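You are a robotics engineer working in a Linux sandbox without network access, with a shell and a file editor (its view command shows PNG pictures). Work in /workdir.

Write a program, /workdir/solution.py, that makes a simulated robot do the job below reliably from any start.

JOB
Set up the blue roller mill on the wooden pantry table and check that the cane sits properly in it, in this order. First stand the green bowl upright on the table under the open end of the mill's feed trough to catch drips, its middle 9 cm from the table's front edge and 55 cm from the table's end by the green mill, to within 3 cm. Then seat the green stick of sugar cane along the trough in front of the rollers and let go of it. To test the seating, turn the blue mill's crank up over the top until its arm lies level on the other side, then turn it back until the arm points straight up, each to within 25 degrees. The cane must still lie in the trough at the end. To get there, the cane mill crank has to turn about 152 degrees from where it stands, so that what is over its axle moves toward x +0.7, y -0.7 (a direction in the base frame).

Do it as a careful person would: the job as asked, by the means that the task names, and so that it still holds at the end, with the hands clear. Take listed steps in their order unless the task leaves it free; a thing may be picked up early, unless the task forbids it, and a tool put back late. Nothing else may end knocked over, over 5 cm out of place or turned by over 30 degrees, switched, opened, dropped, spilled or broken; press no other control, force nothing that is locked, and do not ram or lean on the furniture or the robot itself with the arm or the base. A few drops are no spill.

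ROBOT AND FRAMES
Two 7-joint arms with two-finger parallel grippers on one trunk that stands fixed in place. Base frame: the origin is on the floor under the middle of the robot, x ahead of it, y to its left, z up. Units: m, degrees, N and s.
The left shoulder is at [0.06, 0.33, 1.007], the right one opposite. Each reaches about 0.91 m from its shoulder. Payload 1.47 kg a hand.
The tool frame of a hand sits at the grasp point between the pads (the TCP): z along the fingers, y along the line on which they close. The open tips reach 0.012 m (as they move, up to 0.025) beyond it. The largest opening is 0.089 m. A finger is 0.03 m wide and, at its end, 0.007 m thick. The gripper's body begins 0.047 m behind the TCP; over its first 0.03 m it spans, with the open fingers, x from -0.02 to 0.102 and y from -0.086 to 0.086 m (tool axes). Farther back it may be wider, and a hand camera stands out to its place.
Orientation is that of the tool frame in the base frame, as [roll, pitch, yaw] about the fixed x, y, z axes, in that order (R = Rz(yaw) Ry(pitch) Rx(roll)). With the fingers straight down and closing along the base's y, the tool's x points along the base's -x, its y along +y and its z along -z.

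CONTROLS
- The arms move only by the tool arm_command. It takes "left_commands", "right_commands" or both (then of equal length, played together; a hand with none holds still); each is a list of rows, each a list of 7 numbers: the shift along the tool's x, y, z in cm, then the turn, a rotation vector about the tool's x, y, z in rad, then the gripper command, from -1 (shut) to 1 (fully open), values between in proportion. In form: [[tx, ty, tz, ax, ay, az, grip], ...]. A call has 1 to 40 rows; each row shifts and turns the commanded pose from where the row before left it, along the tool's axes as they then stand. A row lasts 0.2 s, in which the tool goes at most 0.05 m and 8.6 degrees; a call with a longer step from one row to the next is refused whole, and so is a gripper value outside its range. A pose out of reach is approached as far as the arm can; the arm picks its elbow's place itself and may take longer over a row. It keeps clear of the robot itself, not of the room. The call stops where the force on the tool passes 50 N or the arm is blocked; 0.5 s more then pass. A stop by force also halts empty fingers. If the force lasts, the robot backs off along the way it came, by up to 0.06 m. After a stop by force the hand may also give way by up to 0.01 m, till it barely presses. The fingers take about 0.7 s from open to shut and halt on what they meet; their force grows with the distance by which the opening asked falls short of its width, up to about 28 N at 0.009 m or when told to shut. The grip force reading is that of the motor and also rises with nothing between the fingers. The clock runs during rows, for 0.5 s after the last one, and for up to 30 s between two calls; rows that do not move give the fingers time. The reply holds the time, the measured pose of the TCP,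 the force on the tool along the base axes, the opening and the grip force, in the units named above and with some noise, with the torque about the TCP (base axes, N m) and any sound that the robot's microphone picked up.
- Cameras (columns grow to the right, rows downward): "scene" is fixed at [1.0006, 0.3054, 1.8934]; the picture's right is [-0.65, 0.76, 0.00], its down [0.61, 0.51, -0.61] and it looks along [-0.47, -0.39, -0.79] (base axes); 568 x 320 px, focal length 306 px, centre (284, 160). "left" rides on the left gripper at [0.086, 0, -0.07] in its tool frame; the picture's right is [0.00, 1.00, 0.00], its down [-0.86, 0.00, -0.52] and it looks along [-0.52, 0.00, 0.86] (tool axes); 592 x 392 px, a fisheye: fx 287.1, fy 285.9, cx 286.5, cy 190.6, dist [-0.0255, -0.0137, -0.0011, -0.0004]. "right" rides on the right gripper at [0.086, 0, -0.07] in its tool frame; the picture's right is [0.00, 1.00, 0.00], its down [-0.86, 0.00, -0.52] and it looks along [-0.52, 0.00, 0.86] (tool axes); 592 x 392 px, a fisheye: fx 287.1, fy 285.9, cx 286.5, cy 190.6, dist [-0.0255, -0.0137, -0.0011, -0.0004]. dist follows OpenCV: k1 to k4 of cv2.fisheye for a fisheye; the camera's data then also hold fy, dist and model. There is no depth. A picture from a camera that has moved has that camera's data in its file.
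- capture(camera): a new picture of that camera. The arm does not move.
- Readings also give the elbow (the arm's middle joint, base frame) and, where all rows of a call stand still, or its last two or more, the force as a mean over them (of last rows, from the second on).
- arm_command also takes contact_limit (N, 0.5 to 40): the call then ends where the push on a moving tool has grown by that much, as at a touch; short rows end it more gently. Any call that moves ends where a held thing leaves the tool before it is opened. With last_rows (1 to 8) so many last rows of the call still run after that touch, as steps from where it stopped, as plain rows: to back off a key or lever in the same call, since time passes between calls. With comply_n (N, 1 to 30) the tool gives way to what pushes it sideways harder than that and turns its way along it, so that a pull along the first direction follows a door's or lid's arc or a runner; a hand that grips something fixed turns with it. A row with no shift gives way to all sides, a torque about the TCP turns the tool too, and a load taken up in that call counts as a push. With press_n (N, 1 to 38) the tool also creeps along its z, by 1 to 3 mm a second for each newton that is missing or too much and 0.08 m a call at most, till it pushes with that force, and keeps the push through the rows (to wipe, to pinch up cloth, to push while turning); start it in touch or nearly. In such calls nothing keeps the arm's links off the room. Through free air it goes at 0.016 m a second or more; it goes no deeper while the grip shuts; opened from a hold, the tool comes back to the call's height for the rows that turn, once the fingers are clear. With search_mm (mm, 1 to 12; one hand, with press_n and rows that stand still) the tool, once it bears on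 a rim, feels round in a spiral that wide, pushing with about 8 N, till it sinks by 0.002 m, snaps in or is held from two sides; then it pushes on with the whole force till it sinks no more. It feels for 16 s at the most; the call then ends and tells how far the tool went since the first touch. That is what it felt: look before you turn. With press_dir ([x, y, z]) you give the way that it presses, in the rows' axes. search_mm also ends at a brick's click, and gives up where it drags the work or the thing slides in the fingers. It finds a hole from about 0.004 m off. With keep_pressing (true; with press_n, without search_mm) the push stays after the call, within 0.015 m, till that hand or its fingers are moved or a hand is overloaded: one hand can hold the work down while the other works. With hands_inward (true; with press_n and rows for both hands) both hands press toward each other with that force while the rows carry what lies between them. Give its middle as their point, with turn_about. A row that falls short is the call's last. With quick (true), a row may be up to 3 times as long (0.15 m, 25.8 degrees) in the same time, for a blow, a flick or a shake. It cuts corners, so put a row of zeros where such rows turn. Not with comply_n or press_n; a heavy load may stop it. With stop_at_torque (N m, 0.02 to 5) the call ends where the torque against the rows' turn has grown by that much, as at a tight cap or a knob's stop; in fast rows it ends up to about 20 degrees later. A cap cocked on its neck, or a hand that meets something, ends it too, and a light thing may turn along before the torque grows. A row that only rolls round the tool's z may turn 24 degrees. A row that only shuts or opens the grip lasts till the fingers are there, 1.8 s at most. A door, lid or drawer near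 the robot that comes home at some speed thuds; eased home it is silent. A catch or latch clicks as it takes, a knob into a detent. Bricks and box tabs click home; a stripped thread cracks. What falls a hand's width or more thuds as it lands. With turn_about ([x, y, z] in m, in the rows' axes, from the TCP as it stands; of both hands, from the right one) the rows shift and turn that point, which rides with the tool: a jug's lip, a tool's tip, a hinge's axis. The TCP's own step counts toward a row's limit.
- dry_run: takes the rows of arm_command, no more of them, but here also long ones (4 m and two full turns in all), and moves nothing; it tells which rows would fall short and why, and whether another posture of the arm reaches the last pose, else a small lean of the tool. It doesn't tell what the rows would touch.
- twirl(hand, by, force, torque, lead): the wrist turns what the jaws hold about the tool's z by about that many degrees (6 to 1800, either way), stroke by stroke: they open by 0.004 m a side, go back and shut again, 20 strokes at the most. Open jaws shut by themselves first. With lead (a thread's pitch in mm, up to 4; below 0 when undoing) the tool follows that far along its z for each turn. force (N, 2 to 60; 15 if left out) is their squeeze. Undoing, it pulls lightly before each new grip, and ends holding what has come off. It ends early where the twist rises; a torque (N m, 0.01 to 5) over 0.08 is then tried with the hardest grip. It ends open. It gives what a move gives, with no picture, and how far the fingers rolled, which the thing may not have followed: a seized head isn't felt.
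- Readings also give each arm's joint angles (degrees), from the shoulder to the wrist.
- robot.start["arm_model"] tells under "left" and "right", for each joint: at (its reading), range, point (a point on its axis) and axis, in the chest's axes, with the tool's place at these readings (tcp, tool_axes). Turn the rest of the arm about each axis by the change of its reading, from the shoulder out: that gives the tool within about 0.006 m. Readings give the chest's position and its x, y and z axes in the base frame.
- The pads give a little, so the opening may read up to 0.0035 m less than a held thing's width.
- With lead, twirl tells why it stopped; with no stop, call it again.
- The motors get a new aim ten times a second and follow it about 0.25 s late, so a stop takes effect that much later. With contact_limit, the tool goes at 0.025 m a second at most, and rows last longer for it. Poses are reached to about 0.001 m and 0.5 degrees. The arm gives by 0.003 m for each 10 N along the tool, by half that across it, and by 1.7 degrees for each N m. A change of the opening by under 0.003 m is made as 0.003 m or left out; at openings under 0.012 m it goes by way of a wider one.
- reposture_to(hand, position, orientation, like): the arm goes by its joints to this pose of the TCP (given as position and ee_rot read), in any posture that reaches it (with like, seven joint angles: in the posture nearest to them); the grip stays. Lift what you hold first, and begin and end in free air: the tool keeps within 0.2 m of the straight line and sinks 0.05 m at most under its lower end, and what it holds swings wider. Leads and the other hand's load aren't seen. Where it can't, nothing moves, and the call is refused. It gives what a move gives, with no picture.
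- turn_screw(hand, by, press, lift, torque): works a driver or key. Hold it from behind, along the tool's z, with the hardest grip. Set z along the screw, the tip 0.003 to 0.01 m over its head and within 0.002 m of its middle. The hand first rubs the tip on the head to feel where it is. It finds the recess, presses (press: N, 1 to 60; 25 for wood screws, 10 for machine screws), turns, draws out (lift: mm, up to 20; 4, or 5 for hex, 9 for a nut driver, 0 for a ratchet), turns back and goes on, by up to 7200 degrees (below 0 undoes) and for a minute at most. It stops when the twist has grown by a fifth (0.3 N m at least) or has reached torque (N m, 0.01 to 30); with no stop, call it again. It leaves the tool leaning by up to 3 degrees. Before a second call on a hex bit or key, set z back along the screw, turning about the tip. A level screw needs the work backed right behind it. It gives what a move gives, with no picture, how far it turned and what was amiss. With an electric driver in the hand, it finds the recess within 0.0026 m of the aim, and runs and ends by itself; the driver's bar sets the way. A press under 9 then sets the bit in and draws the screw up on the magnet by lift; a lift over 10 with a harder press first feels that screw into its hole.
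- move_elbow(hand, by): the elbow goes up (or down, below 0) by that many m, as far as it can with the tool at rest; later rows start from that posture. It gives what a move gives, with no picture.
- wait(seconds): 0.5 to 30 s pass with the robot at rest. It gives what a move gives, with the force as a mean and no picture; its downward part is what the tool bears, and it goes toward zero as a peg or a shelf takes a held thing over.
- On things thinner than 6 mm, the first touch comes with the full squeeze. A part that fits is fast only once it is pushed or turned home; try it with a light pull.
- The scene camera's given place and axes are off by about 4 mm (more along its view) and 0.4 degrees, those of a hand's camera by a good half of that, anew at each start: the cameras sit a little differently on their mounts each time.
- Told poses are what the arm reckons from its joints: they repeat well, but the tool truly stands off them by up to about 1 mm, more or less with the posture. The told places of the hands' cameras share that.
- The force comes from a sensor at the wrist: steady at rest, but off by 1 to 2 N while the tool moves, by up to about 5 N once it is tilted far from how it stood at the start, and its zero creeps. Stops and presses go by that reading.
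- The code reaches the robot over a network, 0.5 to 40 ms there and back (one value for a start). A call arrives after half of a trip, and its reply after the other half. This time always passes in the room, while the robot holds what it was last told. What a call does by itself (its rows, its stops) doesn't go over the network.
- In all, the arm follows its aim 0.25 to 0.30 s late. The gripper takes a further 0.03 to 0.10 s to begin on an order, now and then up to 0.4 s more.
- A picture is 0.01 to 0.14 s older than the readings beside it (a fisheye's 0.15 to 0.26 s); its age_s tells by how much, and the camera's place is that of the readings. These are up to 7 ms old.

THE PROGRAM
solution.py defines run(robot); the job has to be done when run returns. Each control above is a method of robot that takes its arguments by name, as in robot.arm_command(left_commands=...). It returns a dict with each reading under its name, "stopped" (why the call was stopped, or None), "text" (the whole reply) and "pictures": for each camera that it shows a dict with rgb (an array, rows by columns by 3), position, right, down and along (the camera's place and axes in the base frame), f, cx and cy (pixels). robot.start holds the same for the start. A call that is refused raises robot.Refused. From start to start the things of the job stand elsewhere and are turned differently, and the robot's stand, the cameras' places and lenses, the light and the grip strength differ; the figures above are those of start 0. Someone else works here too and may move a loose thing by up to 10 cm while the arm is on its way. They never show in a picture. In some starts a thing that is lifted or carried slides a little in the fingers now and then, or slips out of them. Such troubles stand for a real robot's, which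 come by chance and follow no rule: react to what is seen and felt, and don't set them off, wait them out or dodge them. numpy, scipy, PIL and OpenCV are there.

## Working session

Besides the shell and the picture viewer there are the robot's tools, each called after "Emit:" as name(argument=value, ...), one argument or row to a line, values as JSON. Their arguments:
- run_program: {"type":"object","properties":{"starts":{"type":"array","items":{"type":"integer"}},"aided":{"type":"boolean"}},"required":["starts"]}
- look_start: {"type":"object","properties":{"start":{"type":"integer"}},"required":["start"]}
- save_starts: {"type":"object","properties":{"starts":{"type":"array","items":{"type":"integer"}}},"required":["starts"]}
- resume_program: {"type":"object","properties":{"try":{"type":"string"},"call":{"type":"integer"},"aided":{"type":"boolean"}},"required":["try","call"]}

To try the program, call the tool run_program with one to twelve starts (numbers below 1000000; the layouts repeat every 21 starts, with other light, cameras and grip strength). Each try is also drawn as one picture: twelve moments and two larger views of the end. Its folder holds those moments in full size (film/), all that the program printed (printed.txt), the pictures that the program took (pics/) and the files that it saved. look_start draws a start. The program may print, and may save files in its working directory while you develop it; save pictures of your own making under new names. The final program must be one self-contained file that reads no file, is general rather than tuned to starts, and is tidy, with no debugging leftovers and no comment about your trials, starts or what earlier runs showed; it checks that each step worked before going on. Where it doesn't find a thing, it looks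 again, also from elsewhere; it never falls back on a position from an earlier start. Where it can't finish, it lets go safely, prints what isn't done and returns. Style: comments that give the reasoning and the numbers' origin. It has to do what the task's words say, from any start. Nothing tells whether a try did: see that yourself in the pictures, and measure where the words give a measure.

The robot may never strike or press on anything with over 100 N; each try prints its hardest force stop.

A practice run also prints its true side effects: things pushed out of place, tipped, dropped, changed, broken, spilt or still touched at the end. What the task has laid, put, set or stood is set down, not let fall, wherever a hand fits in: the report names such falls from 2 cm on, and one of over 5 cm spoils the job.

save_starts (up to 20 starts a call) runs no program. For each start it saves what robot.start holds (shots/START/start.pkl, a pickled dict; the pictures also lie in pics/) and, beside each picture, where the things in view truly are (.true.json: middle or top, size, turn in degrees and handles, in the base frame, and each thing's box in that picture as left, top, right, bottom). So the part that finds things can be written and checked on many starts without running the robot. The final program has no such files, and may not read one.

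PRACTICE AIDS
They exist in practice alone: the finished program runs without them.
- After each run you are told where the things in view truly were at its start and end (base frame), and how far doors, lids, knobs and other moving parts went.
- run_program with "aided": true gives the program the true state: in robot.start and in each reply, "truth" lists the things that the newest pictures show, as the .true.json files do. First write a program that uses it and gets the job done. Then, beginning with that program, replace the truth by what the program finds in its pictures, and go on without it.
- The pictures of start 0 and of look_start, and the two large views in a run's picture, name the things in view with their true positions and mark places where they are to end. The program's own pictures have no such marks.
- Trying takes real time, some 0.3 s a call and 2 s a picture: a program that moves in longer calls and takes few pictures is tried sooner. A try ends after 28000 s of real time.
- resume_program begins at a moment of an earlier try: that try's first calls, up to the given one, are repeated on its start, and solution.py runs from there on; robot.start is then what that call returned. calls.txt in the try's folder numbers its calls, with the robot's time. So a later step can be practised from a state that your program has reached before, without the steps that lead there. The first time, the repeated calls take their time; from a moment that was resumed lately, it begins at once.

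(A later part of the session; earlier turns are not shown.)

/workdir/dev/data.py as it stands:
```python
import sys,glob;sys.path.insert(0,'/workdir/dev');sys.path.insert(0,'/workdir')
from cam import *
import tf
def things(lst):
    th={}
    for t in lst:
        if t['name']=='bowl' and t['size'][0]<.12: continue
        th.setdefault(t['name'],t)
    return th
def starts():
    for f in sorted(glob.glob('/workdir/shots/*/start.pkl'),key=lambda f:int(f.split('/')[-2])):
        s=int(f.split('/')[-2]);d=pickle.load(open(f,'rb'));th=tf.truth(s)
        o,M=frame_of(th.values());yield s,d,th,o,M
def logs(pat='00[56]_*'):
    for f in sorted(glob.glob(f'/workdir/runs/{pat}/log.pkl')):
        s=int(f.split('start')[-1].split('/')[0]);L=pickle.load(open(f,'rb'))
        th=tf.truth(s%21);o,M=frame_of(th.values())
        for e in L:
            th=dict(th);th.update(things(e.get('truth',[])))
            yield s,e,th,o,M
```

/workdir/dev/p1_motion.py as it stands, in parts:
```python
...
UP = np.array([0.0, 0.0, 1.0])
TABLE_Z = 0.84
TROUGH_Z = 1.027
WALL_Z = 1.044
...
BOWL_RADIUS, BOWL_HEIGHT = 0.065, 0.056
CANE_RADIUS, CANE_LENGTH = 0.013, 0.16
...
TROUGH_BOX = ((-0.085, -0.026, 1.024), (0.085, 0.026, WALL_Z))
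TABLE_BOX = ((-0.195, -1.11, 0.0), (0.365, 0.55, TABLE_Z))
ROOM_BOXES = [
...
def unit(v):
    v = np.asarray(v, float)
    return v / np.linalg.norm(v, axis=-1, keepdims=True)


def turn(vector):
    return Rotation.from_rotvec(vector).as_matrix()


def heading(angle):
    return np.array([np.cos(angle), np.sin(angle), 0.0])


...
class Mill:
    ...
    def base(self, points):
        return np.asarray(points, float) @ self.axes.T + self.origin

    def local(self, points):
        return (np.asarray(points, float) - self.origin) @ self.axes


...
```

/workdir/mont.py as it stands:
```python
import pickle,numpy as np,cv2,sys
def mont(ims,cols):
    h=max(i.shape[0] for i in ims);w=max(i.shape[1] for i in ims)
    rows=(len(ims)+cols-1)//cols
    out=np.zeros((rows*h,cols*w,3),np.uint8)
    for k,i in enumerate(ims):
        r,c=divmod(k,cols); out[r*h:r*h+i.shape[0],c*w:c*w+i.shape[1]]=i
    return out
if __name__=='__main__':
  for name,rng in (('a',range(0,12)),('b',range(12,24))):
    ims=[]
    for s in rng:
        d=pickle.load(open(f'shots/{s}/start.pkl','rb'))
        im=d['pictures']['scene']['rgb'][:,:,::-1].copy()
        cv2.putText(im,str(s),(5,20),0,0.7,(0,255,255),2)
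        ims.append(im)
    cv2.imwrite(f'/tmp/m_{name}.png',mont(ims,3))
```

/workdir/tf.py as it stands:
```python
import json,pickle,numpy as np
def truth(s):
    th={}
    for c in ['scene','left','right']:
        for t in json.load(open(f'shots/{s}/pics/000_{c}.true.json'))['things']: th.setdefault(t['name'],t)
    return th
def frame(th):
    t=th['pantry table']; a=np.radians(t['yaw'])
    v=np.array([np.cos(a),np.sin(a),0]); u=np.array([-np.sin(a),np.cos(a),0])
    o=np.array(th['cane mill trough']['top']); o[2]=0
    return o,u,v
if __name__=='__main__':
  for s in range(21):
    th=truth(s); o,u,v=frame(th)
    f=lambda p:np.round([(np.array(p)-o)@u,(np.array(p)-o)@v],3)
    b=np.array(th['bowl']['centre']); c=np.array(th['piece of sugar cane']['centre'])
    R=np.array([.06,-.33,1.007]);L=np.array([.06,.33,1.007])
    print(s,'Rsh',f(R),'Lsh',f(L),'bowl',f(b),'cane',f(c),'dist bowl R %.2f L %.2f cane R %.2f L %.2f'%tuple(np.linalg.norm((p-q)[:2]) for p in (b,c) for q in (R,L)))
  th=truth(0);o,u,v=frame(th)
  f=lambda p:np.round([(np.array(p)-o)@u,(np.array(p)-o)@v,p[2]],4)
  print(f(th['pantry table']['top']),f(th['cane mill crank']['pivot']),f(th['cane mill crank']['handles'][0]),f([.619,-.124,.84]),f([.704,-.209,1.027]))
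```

View /tmp/z.png

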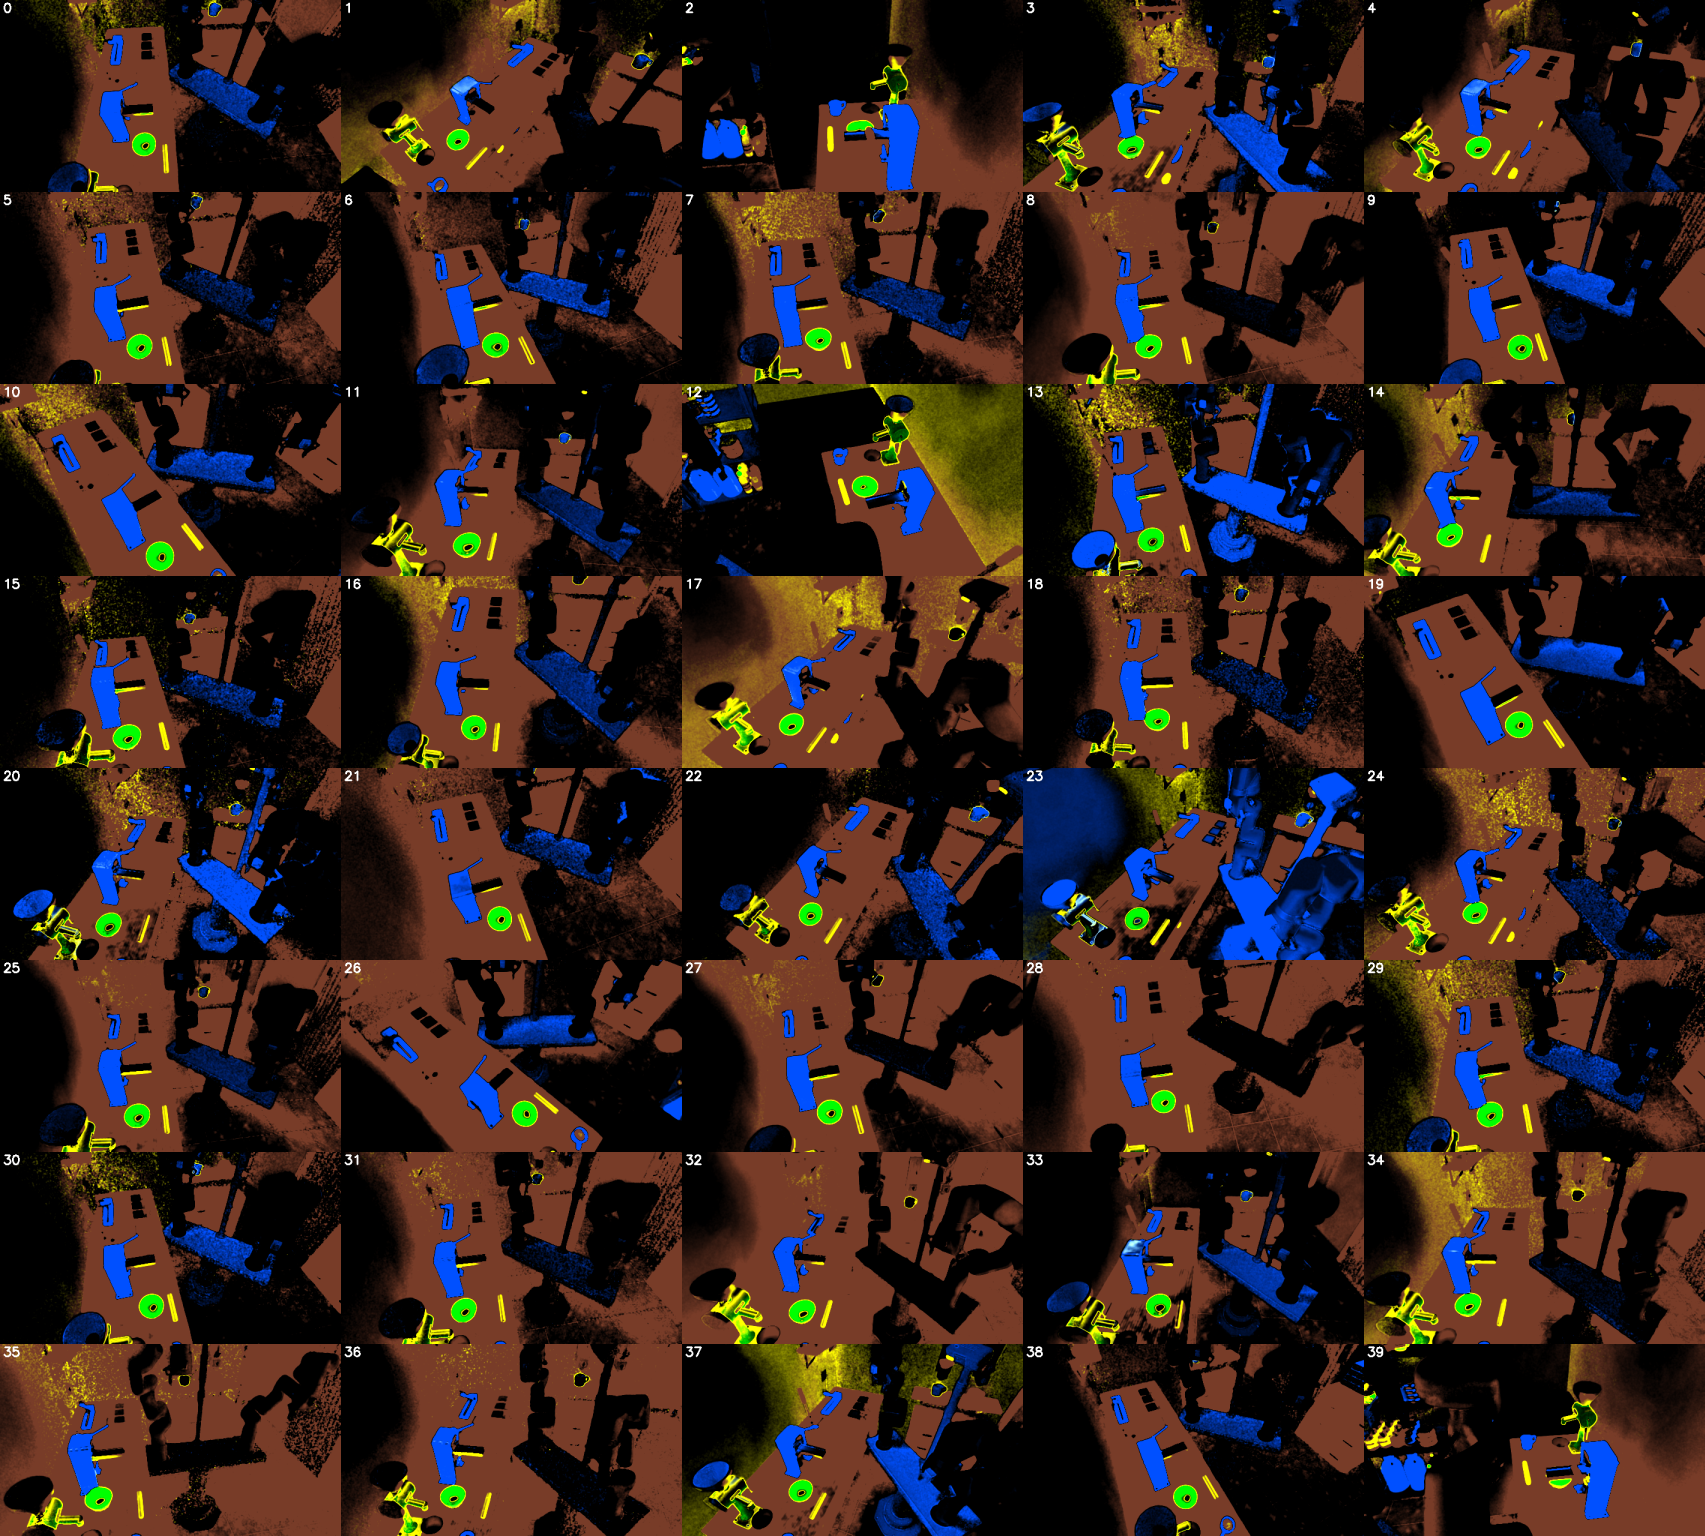

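View /tmp/y.png

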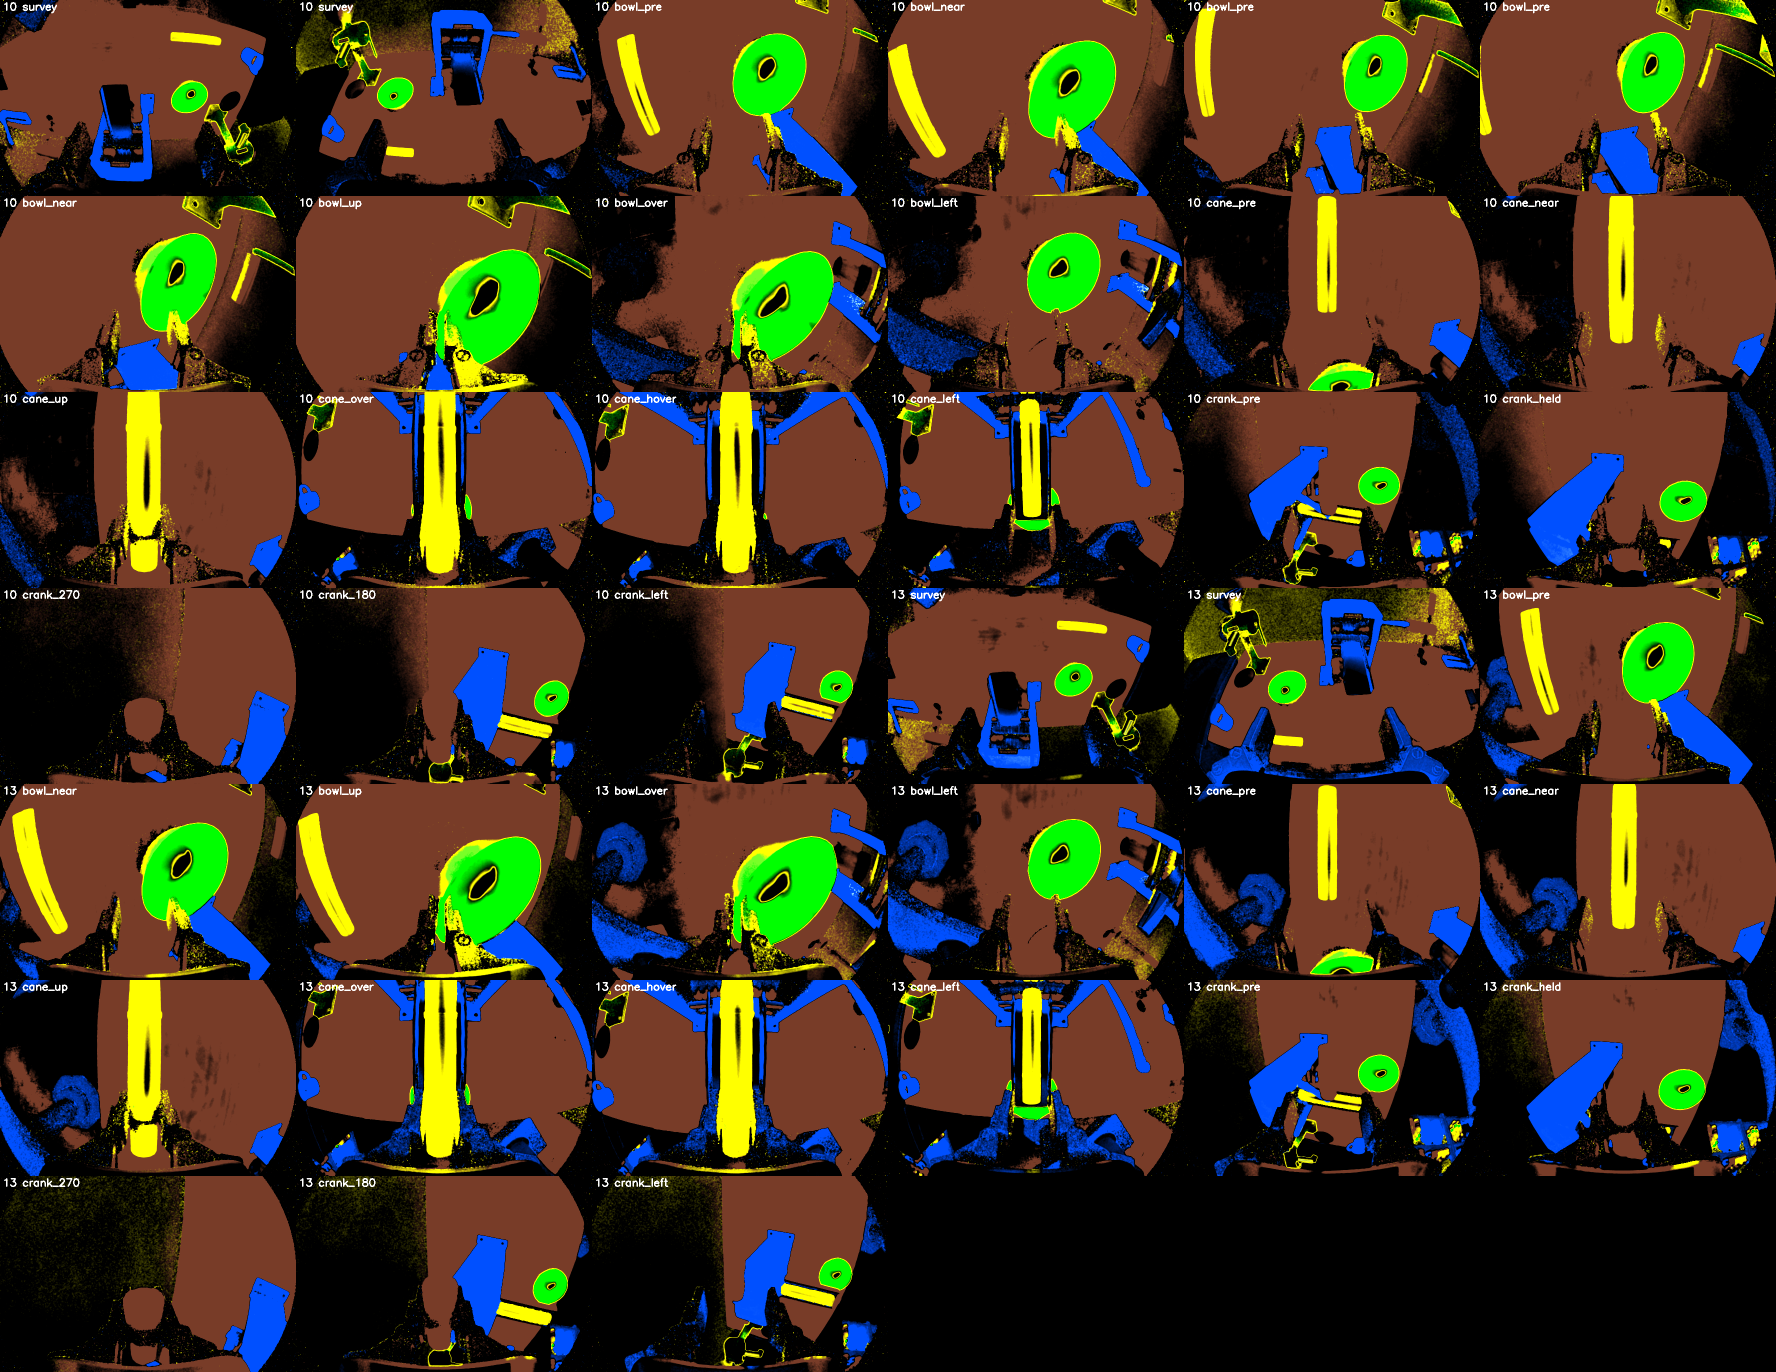

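```bash
cd /workdir && cat > /tmp/b.py <<'E'
import sys;sys.path.insert(0,'/workdir/dev')
from data import *
from scipy.spatial.transform import Rotation
np.set_printoptions(precision=4,suppress=True,linewidth=200)
for s,d,th,o,M in starts():
    if s%5: continue
    for h in('left','right'):
        c=d['pictures'][h];R=Rotation.from_euler('xyz',d[h+'_ee_rot'],degrees=True).as_matrix()
        print(s,h,R.T@(c['position']-np.array(d[h+'_position'])),R.T@c['along'],c['f'],c['cx'],c['cy'],c['rgb'].shape,d['pictures']['scene']['rgb'].shape, d['pictures']['scene'].get('dist'))
E
python3 /tmp/b.py
cat > dev/p2_vision.py <<'E'


def ramp(value, low, high):
    return np.clip((value - low) / (high - low), 0, 1)


def hit(origin, rays, boxes, pad=0.0):
    """How far each ray runs till it enters one of the boxes (inf if it never does)."""
    nearest = np.full(len(rays), np.inf)
    inverse = 1 / np.where(np.abs(rays) < 1e-9, 1e-9, rays).T
    for low, high in np.asarray(boxes, float):
        a, b = (low - pad - origin)[:, None] * inverse, (high + pad - origin)[:, None] * inverse
        enter, leave = np.minimum(a, b).max(0), np.maximum(a, b).min(0)
        nearest = np.where((enter < leave) & (leave > 0), np.minimum(nearest, enter), nearest)
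    return nearest


def box_miss(origin, rays, boxes):
    size = np.abs(rays)
    sine = np.sqrt(1.000001 - rays ** 2)
    misses = []
    for low, high in np.asarray(boxes, float):
        half = (high - low) / 2
        slack = size[:, [1, 2, 0]] * half[[2, 0, 1]] + size[:, [2, 0, 1]] * half[[1, 2, 0]]
        misses.append(((np.abs(np.cross(rays, low + half - origin)) - slack) / sine).max(1))
    return np.min(misses, 0)


def rod_miss(origin, rays, centre, axis, radius, length):
    slant = np.abs(rays @ axis)
    sine = np.sqrt(1.000001 - slant ** 2)
    across = np.cross(rays, axis) / sine[:, None]
    side = np.abs(across @ (centre - origin))
    lengthwise = np.abs(np.cross(across, rays) @ (centre - origin))
    cap = slant * np.sqrt(np.maximum(radius ** 2 - side ** 2, 0))
    return np.maximum(side - radius, lengthwise - length / 2 * sine - cap)


def on_plane(origin, rays, point, normal=UP):
    run = ((point - origin) @ normal) / (rays @ normal + 1e-12)
    return origin + np.where(run > 0, run, 1e3)[:, None] * rays


def gripper_boxes(opening):
    y = opening / 2
    boxes = [((-0.04, -0.065, -0.16), (0.039, 0.065, -0.058))]
    for side in (-1, 1):
        for x, (inner, outer), (back, front) in ((0.016, (y, y + 0.014), (-0.03, 0.025 - 1.4 * opening ** 2)),
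                                                 (0.018, (y - 0.002, y + 0.028), (-0.045, -0.014)),
                                                 (0.018, (min(y, 0.02) - 0.002, y + 0.045), (-0.07, -0.036))):
            low, high = sorted((side * inner, side * outer))
            boxes.append(((-x, low, back), (x, high, front)))
    return boxes


class View:
    def __init__(self, picture, tool=None, opening=None):
        red, green, blue = cv2.split(cv2.GaussianBlur(picture["rgb"].astype(np.float32), (0, 0), 0.7))
        self.size = red.shape
        rows, columns = np.indices(self.size).reshape(2, -1)
        x = (columns - picture["cx"]) / picture["f"]
        y = (rows - picture["cy"]) / picture.get("fy", picture["f"])
        z = np.ones_like(x)
        self.usable = np.ones(len(x), bool)
        if picture.get("model") == "fisheye":
            radius = angle = np.hypot(x, y) + 1e-9
            for _ in range(5):
                angle = radius / np.polyval([*picture["dist"][::-1], 1], angle ** 2)
            z = radius / np.tan(angle)
            self.usable = radius < 0.98
        self.origin, self.focal = np.array(picture["position"]), picture["f"]
        self.rays = unit(np.column_stack([x, y, z]) @ np.array([picture["right"], picture["down"], picture["along"]]))
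        if tool is not None:
            position, axes = tool
            self.usable &= np.isinf(hit((self.origin - position) @ axes, self.rays @ axes, gripper_boxes(opening), 0.002))
        value = np.maximum(np.maximum(red, green), blue) + 12
        bowl = ramp((green - np.maximum(red, blue)) / value, 0.2, 0.4)
        lime = ramp((green - (red + blue) / 2) / value, 0.08, 0.16) * ramp((green - red) / value, 0.35, 0.25)
        self.warmth = ((red - blue) / value).ravel()
        self.colours = {
            "blue": (ramp((blue - red) / value, 0.1, 0.24) * ramp((blue - green) / value, -0.08, 0)).ravel(),
            "green": bowl.ravel(),
            "lime": (lime * (1 - cv2.dilate(bowl, np.ones((5, 5))))).ravel(),
            "wood": ramp(self.warmth, 0.06, 0.18),
        }
        self.colours["metal"] = 1 - self.colours["wood"]
E
cat > /tmp/c.py <<'E'
import sys;sys.path.insert(0,'/workdir/dev')
from data import *
exec(open('/workdir/dev/p1_motion.py').read());exec(open('/workdir/dev/p2_vision.py').read())
import time
ims=[]
for s,e,th,o,M in logs('006_start13'):
    if e['cam']!='scene' and e['tag'] in('survey','bowl_pre','bowl_up','cane_pre','cane_up','cane_left','crank_held','bowl_left'):
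        h=e['cam'];l=e['last'];t=time.time()
        v=View(e['pic'],(np.array(l[h+'_position']),Rotation.from_euler('xyz',l[h+'_ee_rot'],degrees=True).as_matrix()),l[h+'_gripper_width']);print(time.time()-t)
        im=(255*(e['pic']['rgb'][:,:,::-1]/255.)**.5).astype(np.uint8).copy()
        cs,_=cv2.findContours(v.usable.reshape(v.size).astype(np.uint8),cv2.RETR_LIST,cv2.CHAIN_APPROX_NONE)
        cv2.drawContours(im,cs,-1,(0,0,255),1);ims.append(im)
cv2.imwrite('/tmp/z.png',mont(ims,3))
E
python3 /tmp/c.py
```

```text
0 left [ 0.0856 -0.0002 -0.0693] [-0.516  -0.0009  0.8566] 287.1 286.5 190.6 (392, 592, 3) (320, 568, 3) None
0 right [ 0.0858 -0.0009 -0.0703] [-0.5169 -0.0011  0.8561] 287.1 286.5 190.6 (392, 592, 3) (320, 568, 3) None
5 left [ 0.0853 -0.0003 -0.0694] [-0.5174 -0.0001  0.8557] 287.1 286.5 190.6 (392, 592, 3) (320, 568, 3) None
5 right [ 0.0857 -0.0005 -0.0703] [-0.517   0.0001  0.856 ] 287.1 286.5 190.6 (392, 592, 3) (320, 568, 3) None
10 left [ 0.0862  0.0002 -0.0689] [-0.5159 -0.0019  0.8567] 287.1 286.5 190.6 (392, 592, 3) (320, 568, 3) None
10 right [ 0.0863  0.0012 -0.0703] [-0.5166 -0.0017  0.8562] 287.1 286.5 190.6 (392, 592, 3) (320, 568, 3) None
15 left [ 0.0864  0.0002 -0.0692] [-0.5174 -0.0003  0.8557] 287.1 286.5 190.6 (392, 592, 3) (320, 568, 3) None
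15 right [ 0.0869  0.0004 -0.0704] [-0.5177 -0.0002  0.8555] 287.1 286.5 190.6 (392, 592, 3) (320, 568, 3) None
20 left [ 0.0858 -0.     -0.0693] [-0.5178 -0.0012  0.8554] 287.1 286.5 190.6 (392, 592, 3) (320, 568, 3) None
20 right [ 0.0853  0.0006 -0.0706] [-0.5165 -0.0005  0.8563] 287.1 286.5 190.6 (392, 592, 3) (320, 568, 3) None
25 left [ 0.0854  0.0003 -0.0693] [-0.5189 -0.0012  0.8548] 287.1 286.5 190.6 (392, 592, 3) (320, 568, 3) None
25 right [ 0.0843  0.0004 -0.0704] [-0.5179 -0.0017  0.8554] 287.1 286.5 190.6 (392, 592, 3) (320, 568, 3) None
30 left [ 0.0852 -0.0004 -0.0688] [-0.5181 -0.0007  0.8553] 287.1 286.5 190.6 (392, 592, 3) (320, 568, 3) None
30 right [ 0.0851 -0.001  -0.0702] [-0.5186 -0.0012  0.855 ] 287.1 286.5 190.6 (392, 592, 3) (320, 568, 3) None
35 left [ 0.0855  0.0004 -0.0693] [-0.5186  0.0001  0.8551] 287.1 286.5 190.6 (392, 592, 3) (320, 568, 3) None
35 right [ 0.0851  0.0009 -0.0701] [-0.5184 -0.0001  0.8551] 287.1 286.5 190.6 (392, 592, 3) (320, 568, 3) None
0.5735514163970947
0.5059444904327393
0.5200872421264648
0.6606261730194092
0.43642091751098633
0.3278961181640625
0.3208324909210205
0.37361931800842285
0.6659860610961914
```

View /tmp/z.png

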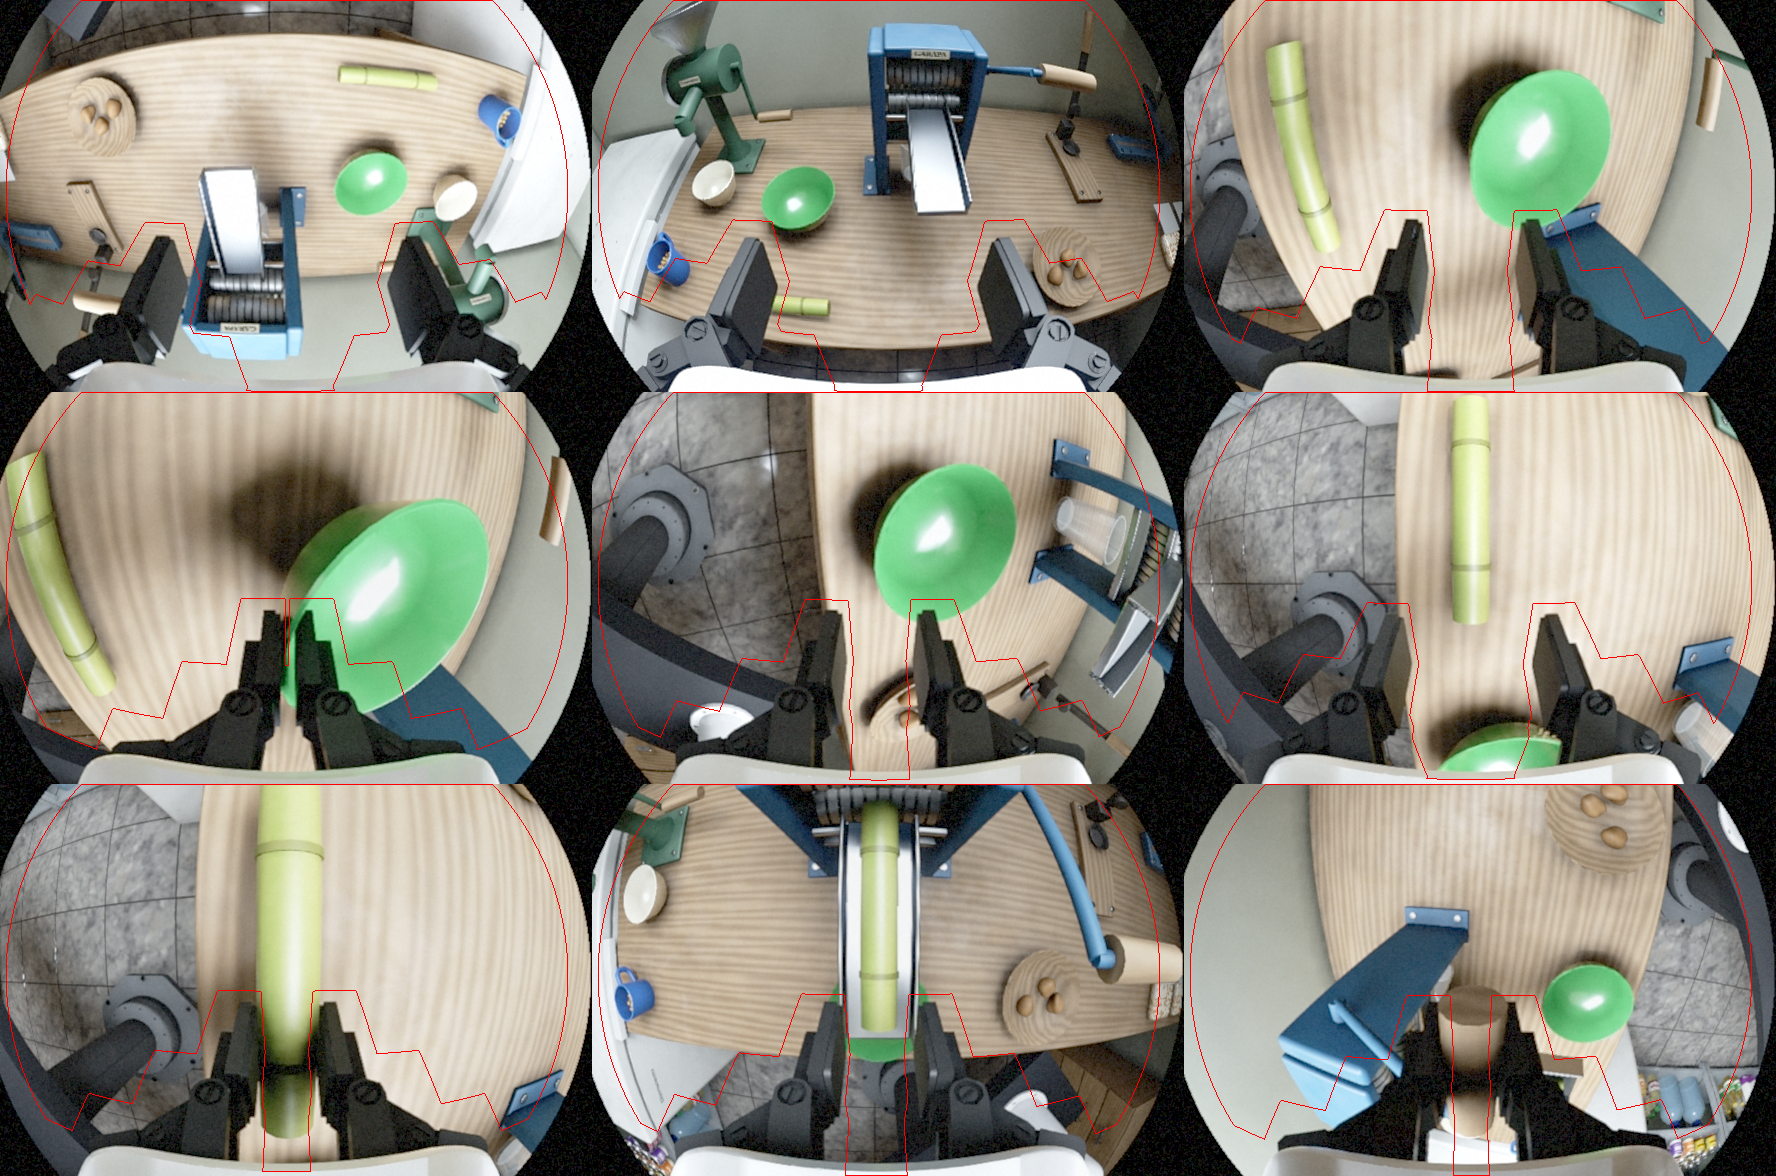

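```bash
cd /workdir && python3 - <<'E'
s=open('dev/p2_vision.py').read()
a=s.index('def gripper_boxes');b=s.index('class View')
s=s[:a]+'''def gripper_boxes(opening):
    y, tip = opening / 2, 0.023 - 1.5 * opening ** 2
    boxes = [((-0.04, -0.065, -0.16), (0.045, 0.065, -0.056))]
    for side in (-1, 1):
        for x, inner, outer, back, front in ((0.014, y, y + 0.013, -0.03, tip), (0.012, y + 0.002, y + 0.027, -0.06, tip - 0.042)):
            low, high = sorted((side * inner, side * outer))
            boxes.append(((-x, low, back), (x, high, front)))
    return boxes


'''+s[b:]
s+='''

class Body:
    """The mill's blue frame."""
    colour, size = "blue", 0.2

    def __init__(self, values):
        self.values, self.mill = values, Mill(*values)
        self.centre = self.mill.base([0.125, 0, 0.98])

    def miss(self, origin, rays):
        return box_miss(self.mill.local(origin), rays @ self.mill.axes, FRAME_BOXES)

    def hidden(self, origin, rays):
        origin, rays = self.mill.local(origin), rays @ self.mill.axes
        return hit(origin, rays, [INSIDE_BOX, TROUGH_BOX]) < hit(origin, rays, FRAME_BOXES)


class Trough(Body):
    colour, size = "metal", 0.1

    def __init__(self, values):
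        super().__init__(values)
        self.centre = self.mill.base([0, 0, WALL_Z])

    def miss(self, origin, rays):
        return box_miss(self.mill.local(origin), rays @ self.mill.axes, TROUGH_BOXES)

    def hidden(self, origin, rays):
        origin, rays = self.mill.local(origin), rays @ self.mill.axes
        behind = on_plane(origin, rays, TABLE_Z * UP)
        return np.isfinite(hit(origin, rays, FRAME_BOXES + [INSIDE_BOX], 0.004)) | (np.abs(behind[:, 0] - 0.085) > 0.27)


class Bowl:
    colour, size = "green", BOWL_RADIUS

    def __init__(self, values):
        self.values, self.centre = values, values[:3]
        self.axis = turn([*values[3:], 0]) @ UP

    def miss(self, origin, rays, depth=0.0, radius=BOWL_RADIUS):
        centre = self.centre - depth * self.axis
        return np.linalg.norm(on_plane(origin, rays, centre, self.axis) - centre, axis=1) - radius

    def hidden(self, origin, rays):
        wall = np.min([self.miss(origin, rays, *ring) for ring in BOWL_RINGS], 0)
        return (wall < 0) & (self.miss(origin, rays) > 0.002)


class Cane:
    colour, size = "lime", CANE_LENGTH / 2

    def __init__(self, values):
        self.values, self.centre = values, values[:3]
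        self.axis = heading(values[3]) * np.cos(values[4]) + UP * np.sin(values[4])

    def miss(self, origin, rays):
        return rod_miss(origin, rays, self.centre, self.axis, CANE_RADIUS, CANE_LENGTH)

    def hidden(self, origin, rays):
        return np.zeros(len(rays), bool)


def samples(view, thing, band, blocked, count=6000):
    offset = thing.centre - view.origin
    distance = np.linalg.norm(offset)
    index = np.flatnonzero(view.usable & (view.rays @ offset > distance * np.cos(min(1.3 * (thing.size + band) / distance, 1.4))))
    index = np.random.default_rng(0).permutation(index)[:int(count * max(1, 0.1 * thing.size / band))]
    index = index[thing.miss(view.origin, view.rays[index]) < band]
    index = index[~thing.hidden(view.origin, view.rays[index])]
    if blocked:
        index = index[~blocked(view.origin, view.rays[index], thing)]
    return view.rays[index], view.colours[thing.colour][index]


def fit(kinds, views, guess, spread, reach, blocked=None, finest=0.0):
    guess, spread = np.array(guess, float), np.array(spread, float)
    free = np.flatnonzero(spread)
    def values(steps):
        result = guess.copy()
        result[free] += spread[free] * steps
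        return result
    steps = np.zeros(len(free))
    pixel = min(np.linalg.norm(kinds[0](guess).centre - view.origin) / view.focal for view in views)
    finest = max(finest, 0.8 * pixel)
    for blur in np.geomspace(max(reach / 3, finest), finest, 2 + int(max(0, np.log2(reach / 3 / finest)))):
        cues = []
        for kind, view in itertools.product(kinds, views):
            thing = kind(values(steps))
            rays, seen = samples(view, thing, 4 * blur, blocked)
            edge = thing.miss(view.origin, rays) > -4 * blur
            cues.append((kind, view.origin, rays[edge][:1500], seen[edge][:1500]))
        def residuals(steps):
            return np.concatenate([steps] + [20 / np.sqrt(len(seen) + 100) * (expit(-kind(values(steps)).miss(origin, rays) / blur) - seen)
                                             for kind, origin, rays, seen in cues])
        steps = least_squares(residuals, steps, method="lm", ftol=1e-3, diff_step=1e-4, max_nfev=60).x
    return values(steps)


def match(view, thing, blocked=None, band=0.012):
    rays, seen = samples(view, thing, band, blocked)
    miss = thing.miss(view.origin, rays)
    inside, outside = seen[miss < 0], seen[miss > 0.002]
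    return inside.sum() / (len(inside) + 10) - outside.sum() / (len(outside) + 1)
'''
open('dev/p2_vision.py','w').write(s)
s=open('dev/p1_motion.py').read()
s=s.replace("from scipy.spatial.transform import Rotation\n","from scipy.spatial.transform import Rotation\nfrom scipy.special import expit\n")
s=s.replace("TABLE_BOX = (",'''FRAME_BOXES = [
    ((0.08, 0.055, TABLE_Z), (0.17, 0.073, 1.120)),
    ((0.08, -0.073, TABLE_Z), (0.17, -0.055, 1.120)),
    ((0.08, -0.055, 1.106), (0.17, 0.055, 1.124)),
    ((0.08, 0.055, TABLE_Z), (0.17, 0.098, 0.846)),
    ((0.08, -0.098, TABLE_Z), (0.17, -0.055, 0.846)),
]
INSIDE_BOX = ((0.079, -0.054, TABLE_Z), (0.171, 0.054, 1.106))
TROUGH_BOXES = [
    ((-0.085, -0.026, 1.024), (0.085, 0.026, TROUGH_Z)),
    ((-0.085, 0.024, 1.024), (0.085, 0.026, WALL_Z)),
    ((-0.085, -0.026, 1.024), (0.085, -0.024, WALL_Z)),
]
BOWL_RINGS = [(0.012, 0.062), (0.024, 0.057), (0.036, 0.05), (0.048, 0.04)]
TABLE_BOX = (''',1)
open('dev/p1_motion.py','w').write(s)
E
cat > dev/tv.py <<'E'
import sys,time;sys.path.insert(0,'/workdir/dev')
from data import *
import cam as CAM
exec(open('/workdir/dev/p1_motion.py').read());exec(open('/workdir/dev/p2_vision.py').read())
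np.set_printoptions(precision=1,suppress=True,linewidth=200)
def mkview(e):
    h=e['cam'];l=e['last']
    if h=='scene': return View(e['pic'])
    return View(e['pic'],(np.array(l[h+'_position']),Rotation.from_euler('xyz',l[h+'_ee_rot'],degrees=True).as_matrix()),l[h+'_gripper_width'])
def truemill(o,M): return Mill(o[0],o[1],np.arctan2(M[1,0],M[0,0]))
def overlay(pic,v,things,gamma=.6,scale=1):
    im=(255*(pic['rgb'][:,:,::-1]/255.)**gamma).astype(np.uint8).copy()
    im=cv2.resize(im,None,fx=scale,fy=scale,interpolation=cv2.INTER_CUBIC)
    def draw(f,col):
        f=cv2.resize(f.reshape(v.size).astype(np.float32),None,fx=scale,fy=scale,interpolation=cv2.INTER_LINEAR)
        cs,_=cv2.findContours((f<0).astype(np.uint8),cv2.RETR_LIST,cv2.CHAIN_APPROX_NONE)
        for c in cs:
            c=c[::2,0];im[c[:,1],c[:,0]]=col
    draw(v.usable-.5,(255,0,255))
    for t in things: draw(np.where(v.rays@(t.centre-v.origin)>0,t.miss(v.origin,v.rays),1),(0,0,255))
    return im
def millerr(m,val): return np.r_[1000*m.local([val[0],val[1],val[3]]),np.degrees((val[2]-m.values[2]+np.pi)%(2*np.pi)-np.pi)]
E
cat > /tmp/c.py <<'E'
exec(open('/workdir/dev/tv.py').read())
ims=[]
for s,e,th,o,M in logs('006_start13'):
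    if e['cam']!='scene' and e['tag'] in('survey','crank_pre','cane_left'):
        v=mkview(e);m=truemill(o,M)
        ims.append(overlay(e['pic'],v,[Body(m.values),Trough(m.values)],scale=1.6))
cv2.imwrite('/tmp/z.png',mont(ims,2))
rng=np.random.default_rng(0)
for s,e,th,o,M in logs():
    if e['tag'] in('survey',):
        v=mkview(e);m=truemill(o,M);t=time.time()
        g=m.values+rng.uniform(-1,1,4)*[.02,.02,.08,0]
        val=fit([Body,Trough],[v],g,[.03,.03,.1,.002],.04)
        print(s,e['cam'],millerr(m,val),'%.2f %.2f'%(match(v,Body(val)),match(v,Trough(val))),round(time.time()-t,1))
E
python3 /tmp/c.py
```

```text
1 right [-1.7  2.9  2.6  0.2] 0.86 0.90 0.2
1 left [ 1.1  0.  -3.7 -0.1] 0.85 0.72 0.2
10 right [-4.8  2.2  5.1  0.3] 0.92 0.92 0.2
10 left [-1.7 -2.2  3.7 -0.2] 0.89 0.90 0.4
12 right [-0.3  0.5 -1.2 -0. ] 0.88 0.72 0.4
12 left [0.5 4.  3.2 0.4] 0.88 0.87 0.5
13 right [-5.4  0.3  3.5 -0.4] 0.91 0.91 0.4
13 left [-5.8 -6.4 -0.8 -1. ] 0.89 0.89 0.4
14 right [-2.   0.1  0.5  0. ] 0.92 0.91 0.5
14 left [-3.7 -0.7 -0.9 -0.1] 0.88 0.74 0.4
19 right [ 0.9 -0.7  6.  -0.2] 0.91 0.89 0.5
19 left [-51.5  51.7  10.1 -22.1] 0.29 0.57 0.5
2 right [ 6.3 -0.7  0.1 -0.1] 0.87 0.68 0.5
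2 left [-0.3 -1.9  1.  -0.2] 0.88 0.91 0.5
20 right [-4.2  4.6  5.9  0. ] 0.89 0.89 0.4
20 left [  0.6  24.8   2.2 -15.3] 0.67 0.32 0.5
7 right [-6.4  2.   2.8  0.1] 0.88 0.68 0.4
7 left [ 1.4 -2.5  4.  -0.6] 0.83 0.68 0.4
8 right [ 0.8  0.7  4.5 -0.2] 0.90 0.88 0.4
8 left [ 1.1  4.6 -1.6  0.8] 0.86 0.89 0.4
```

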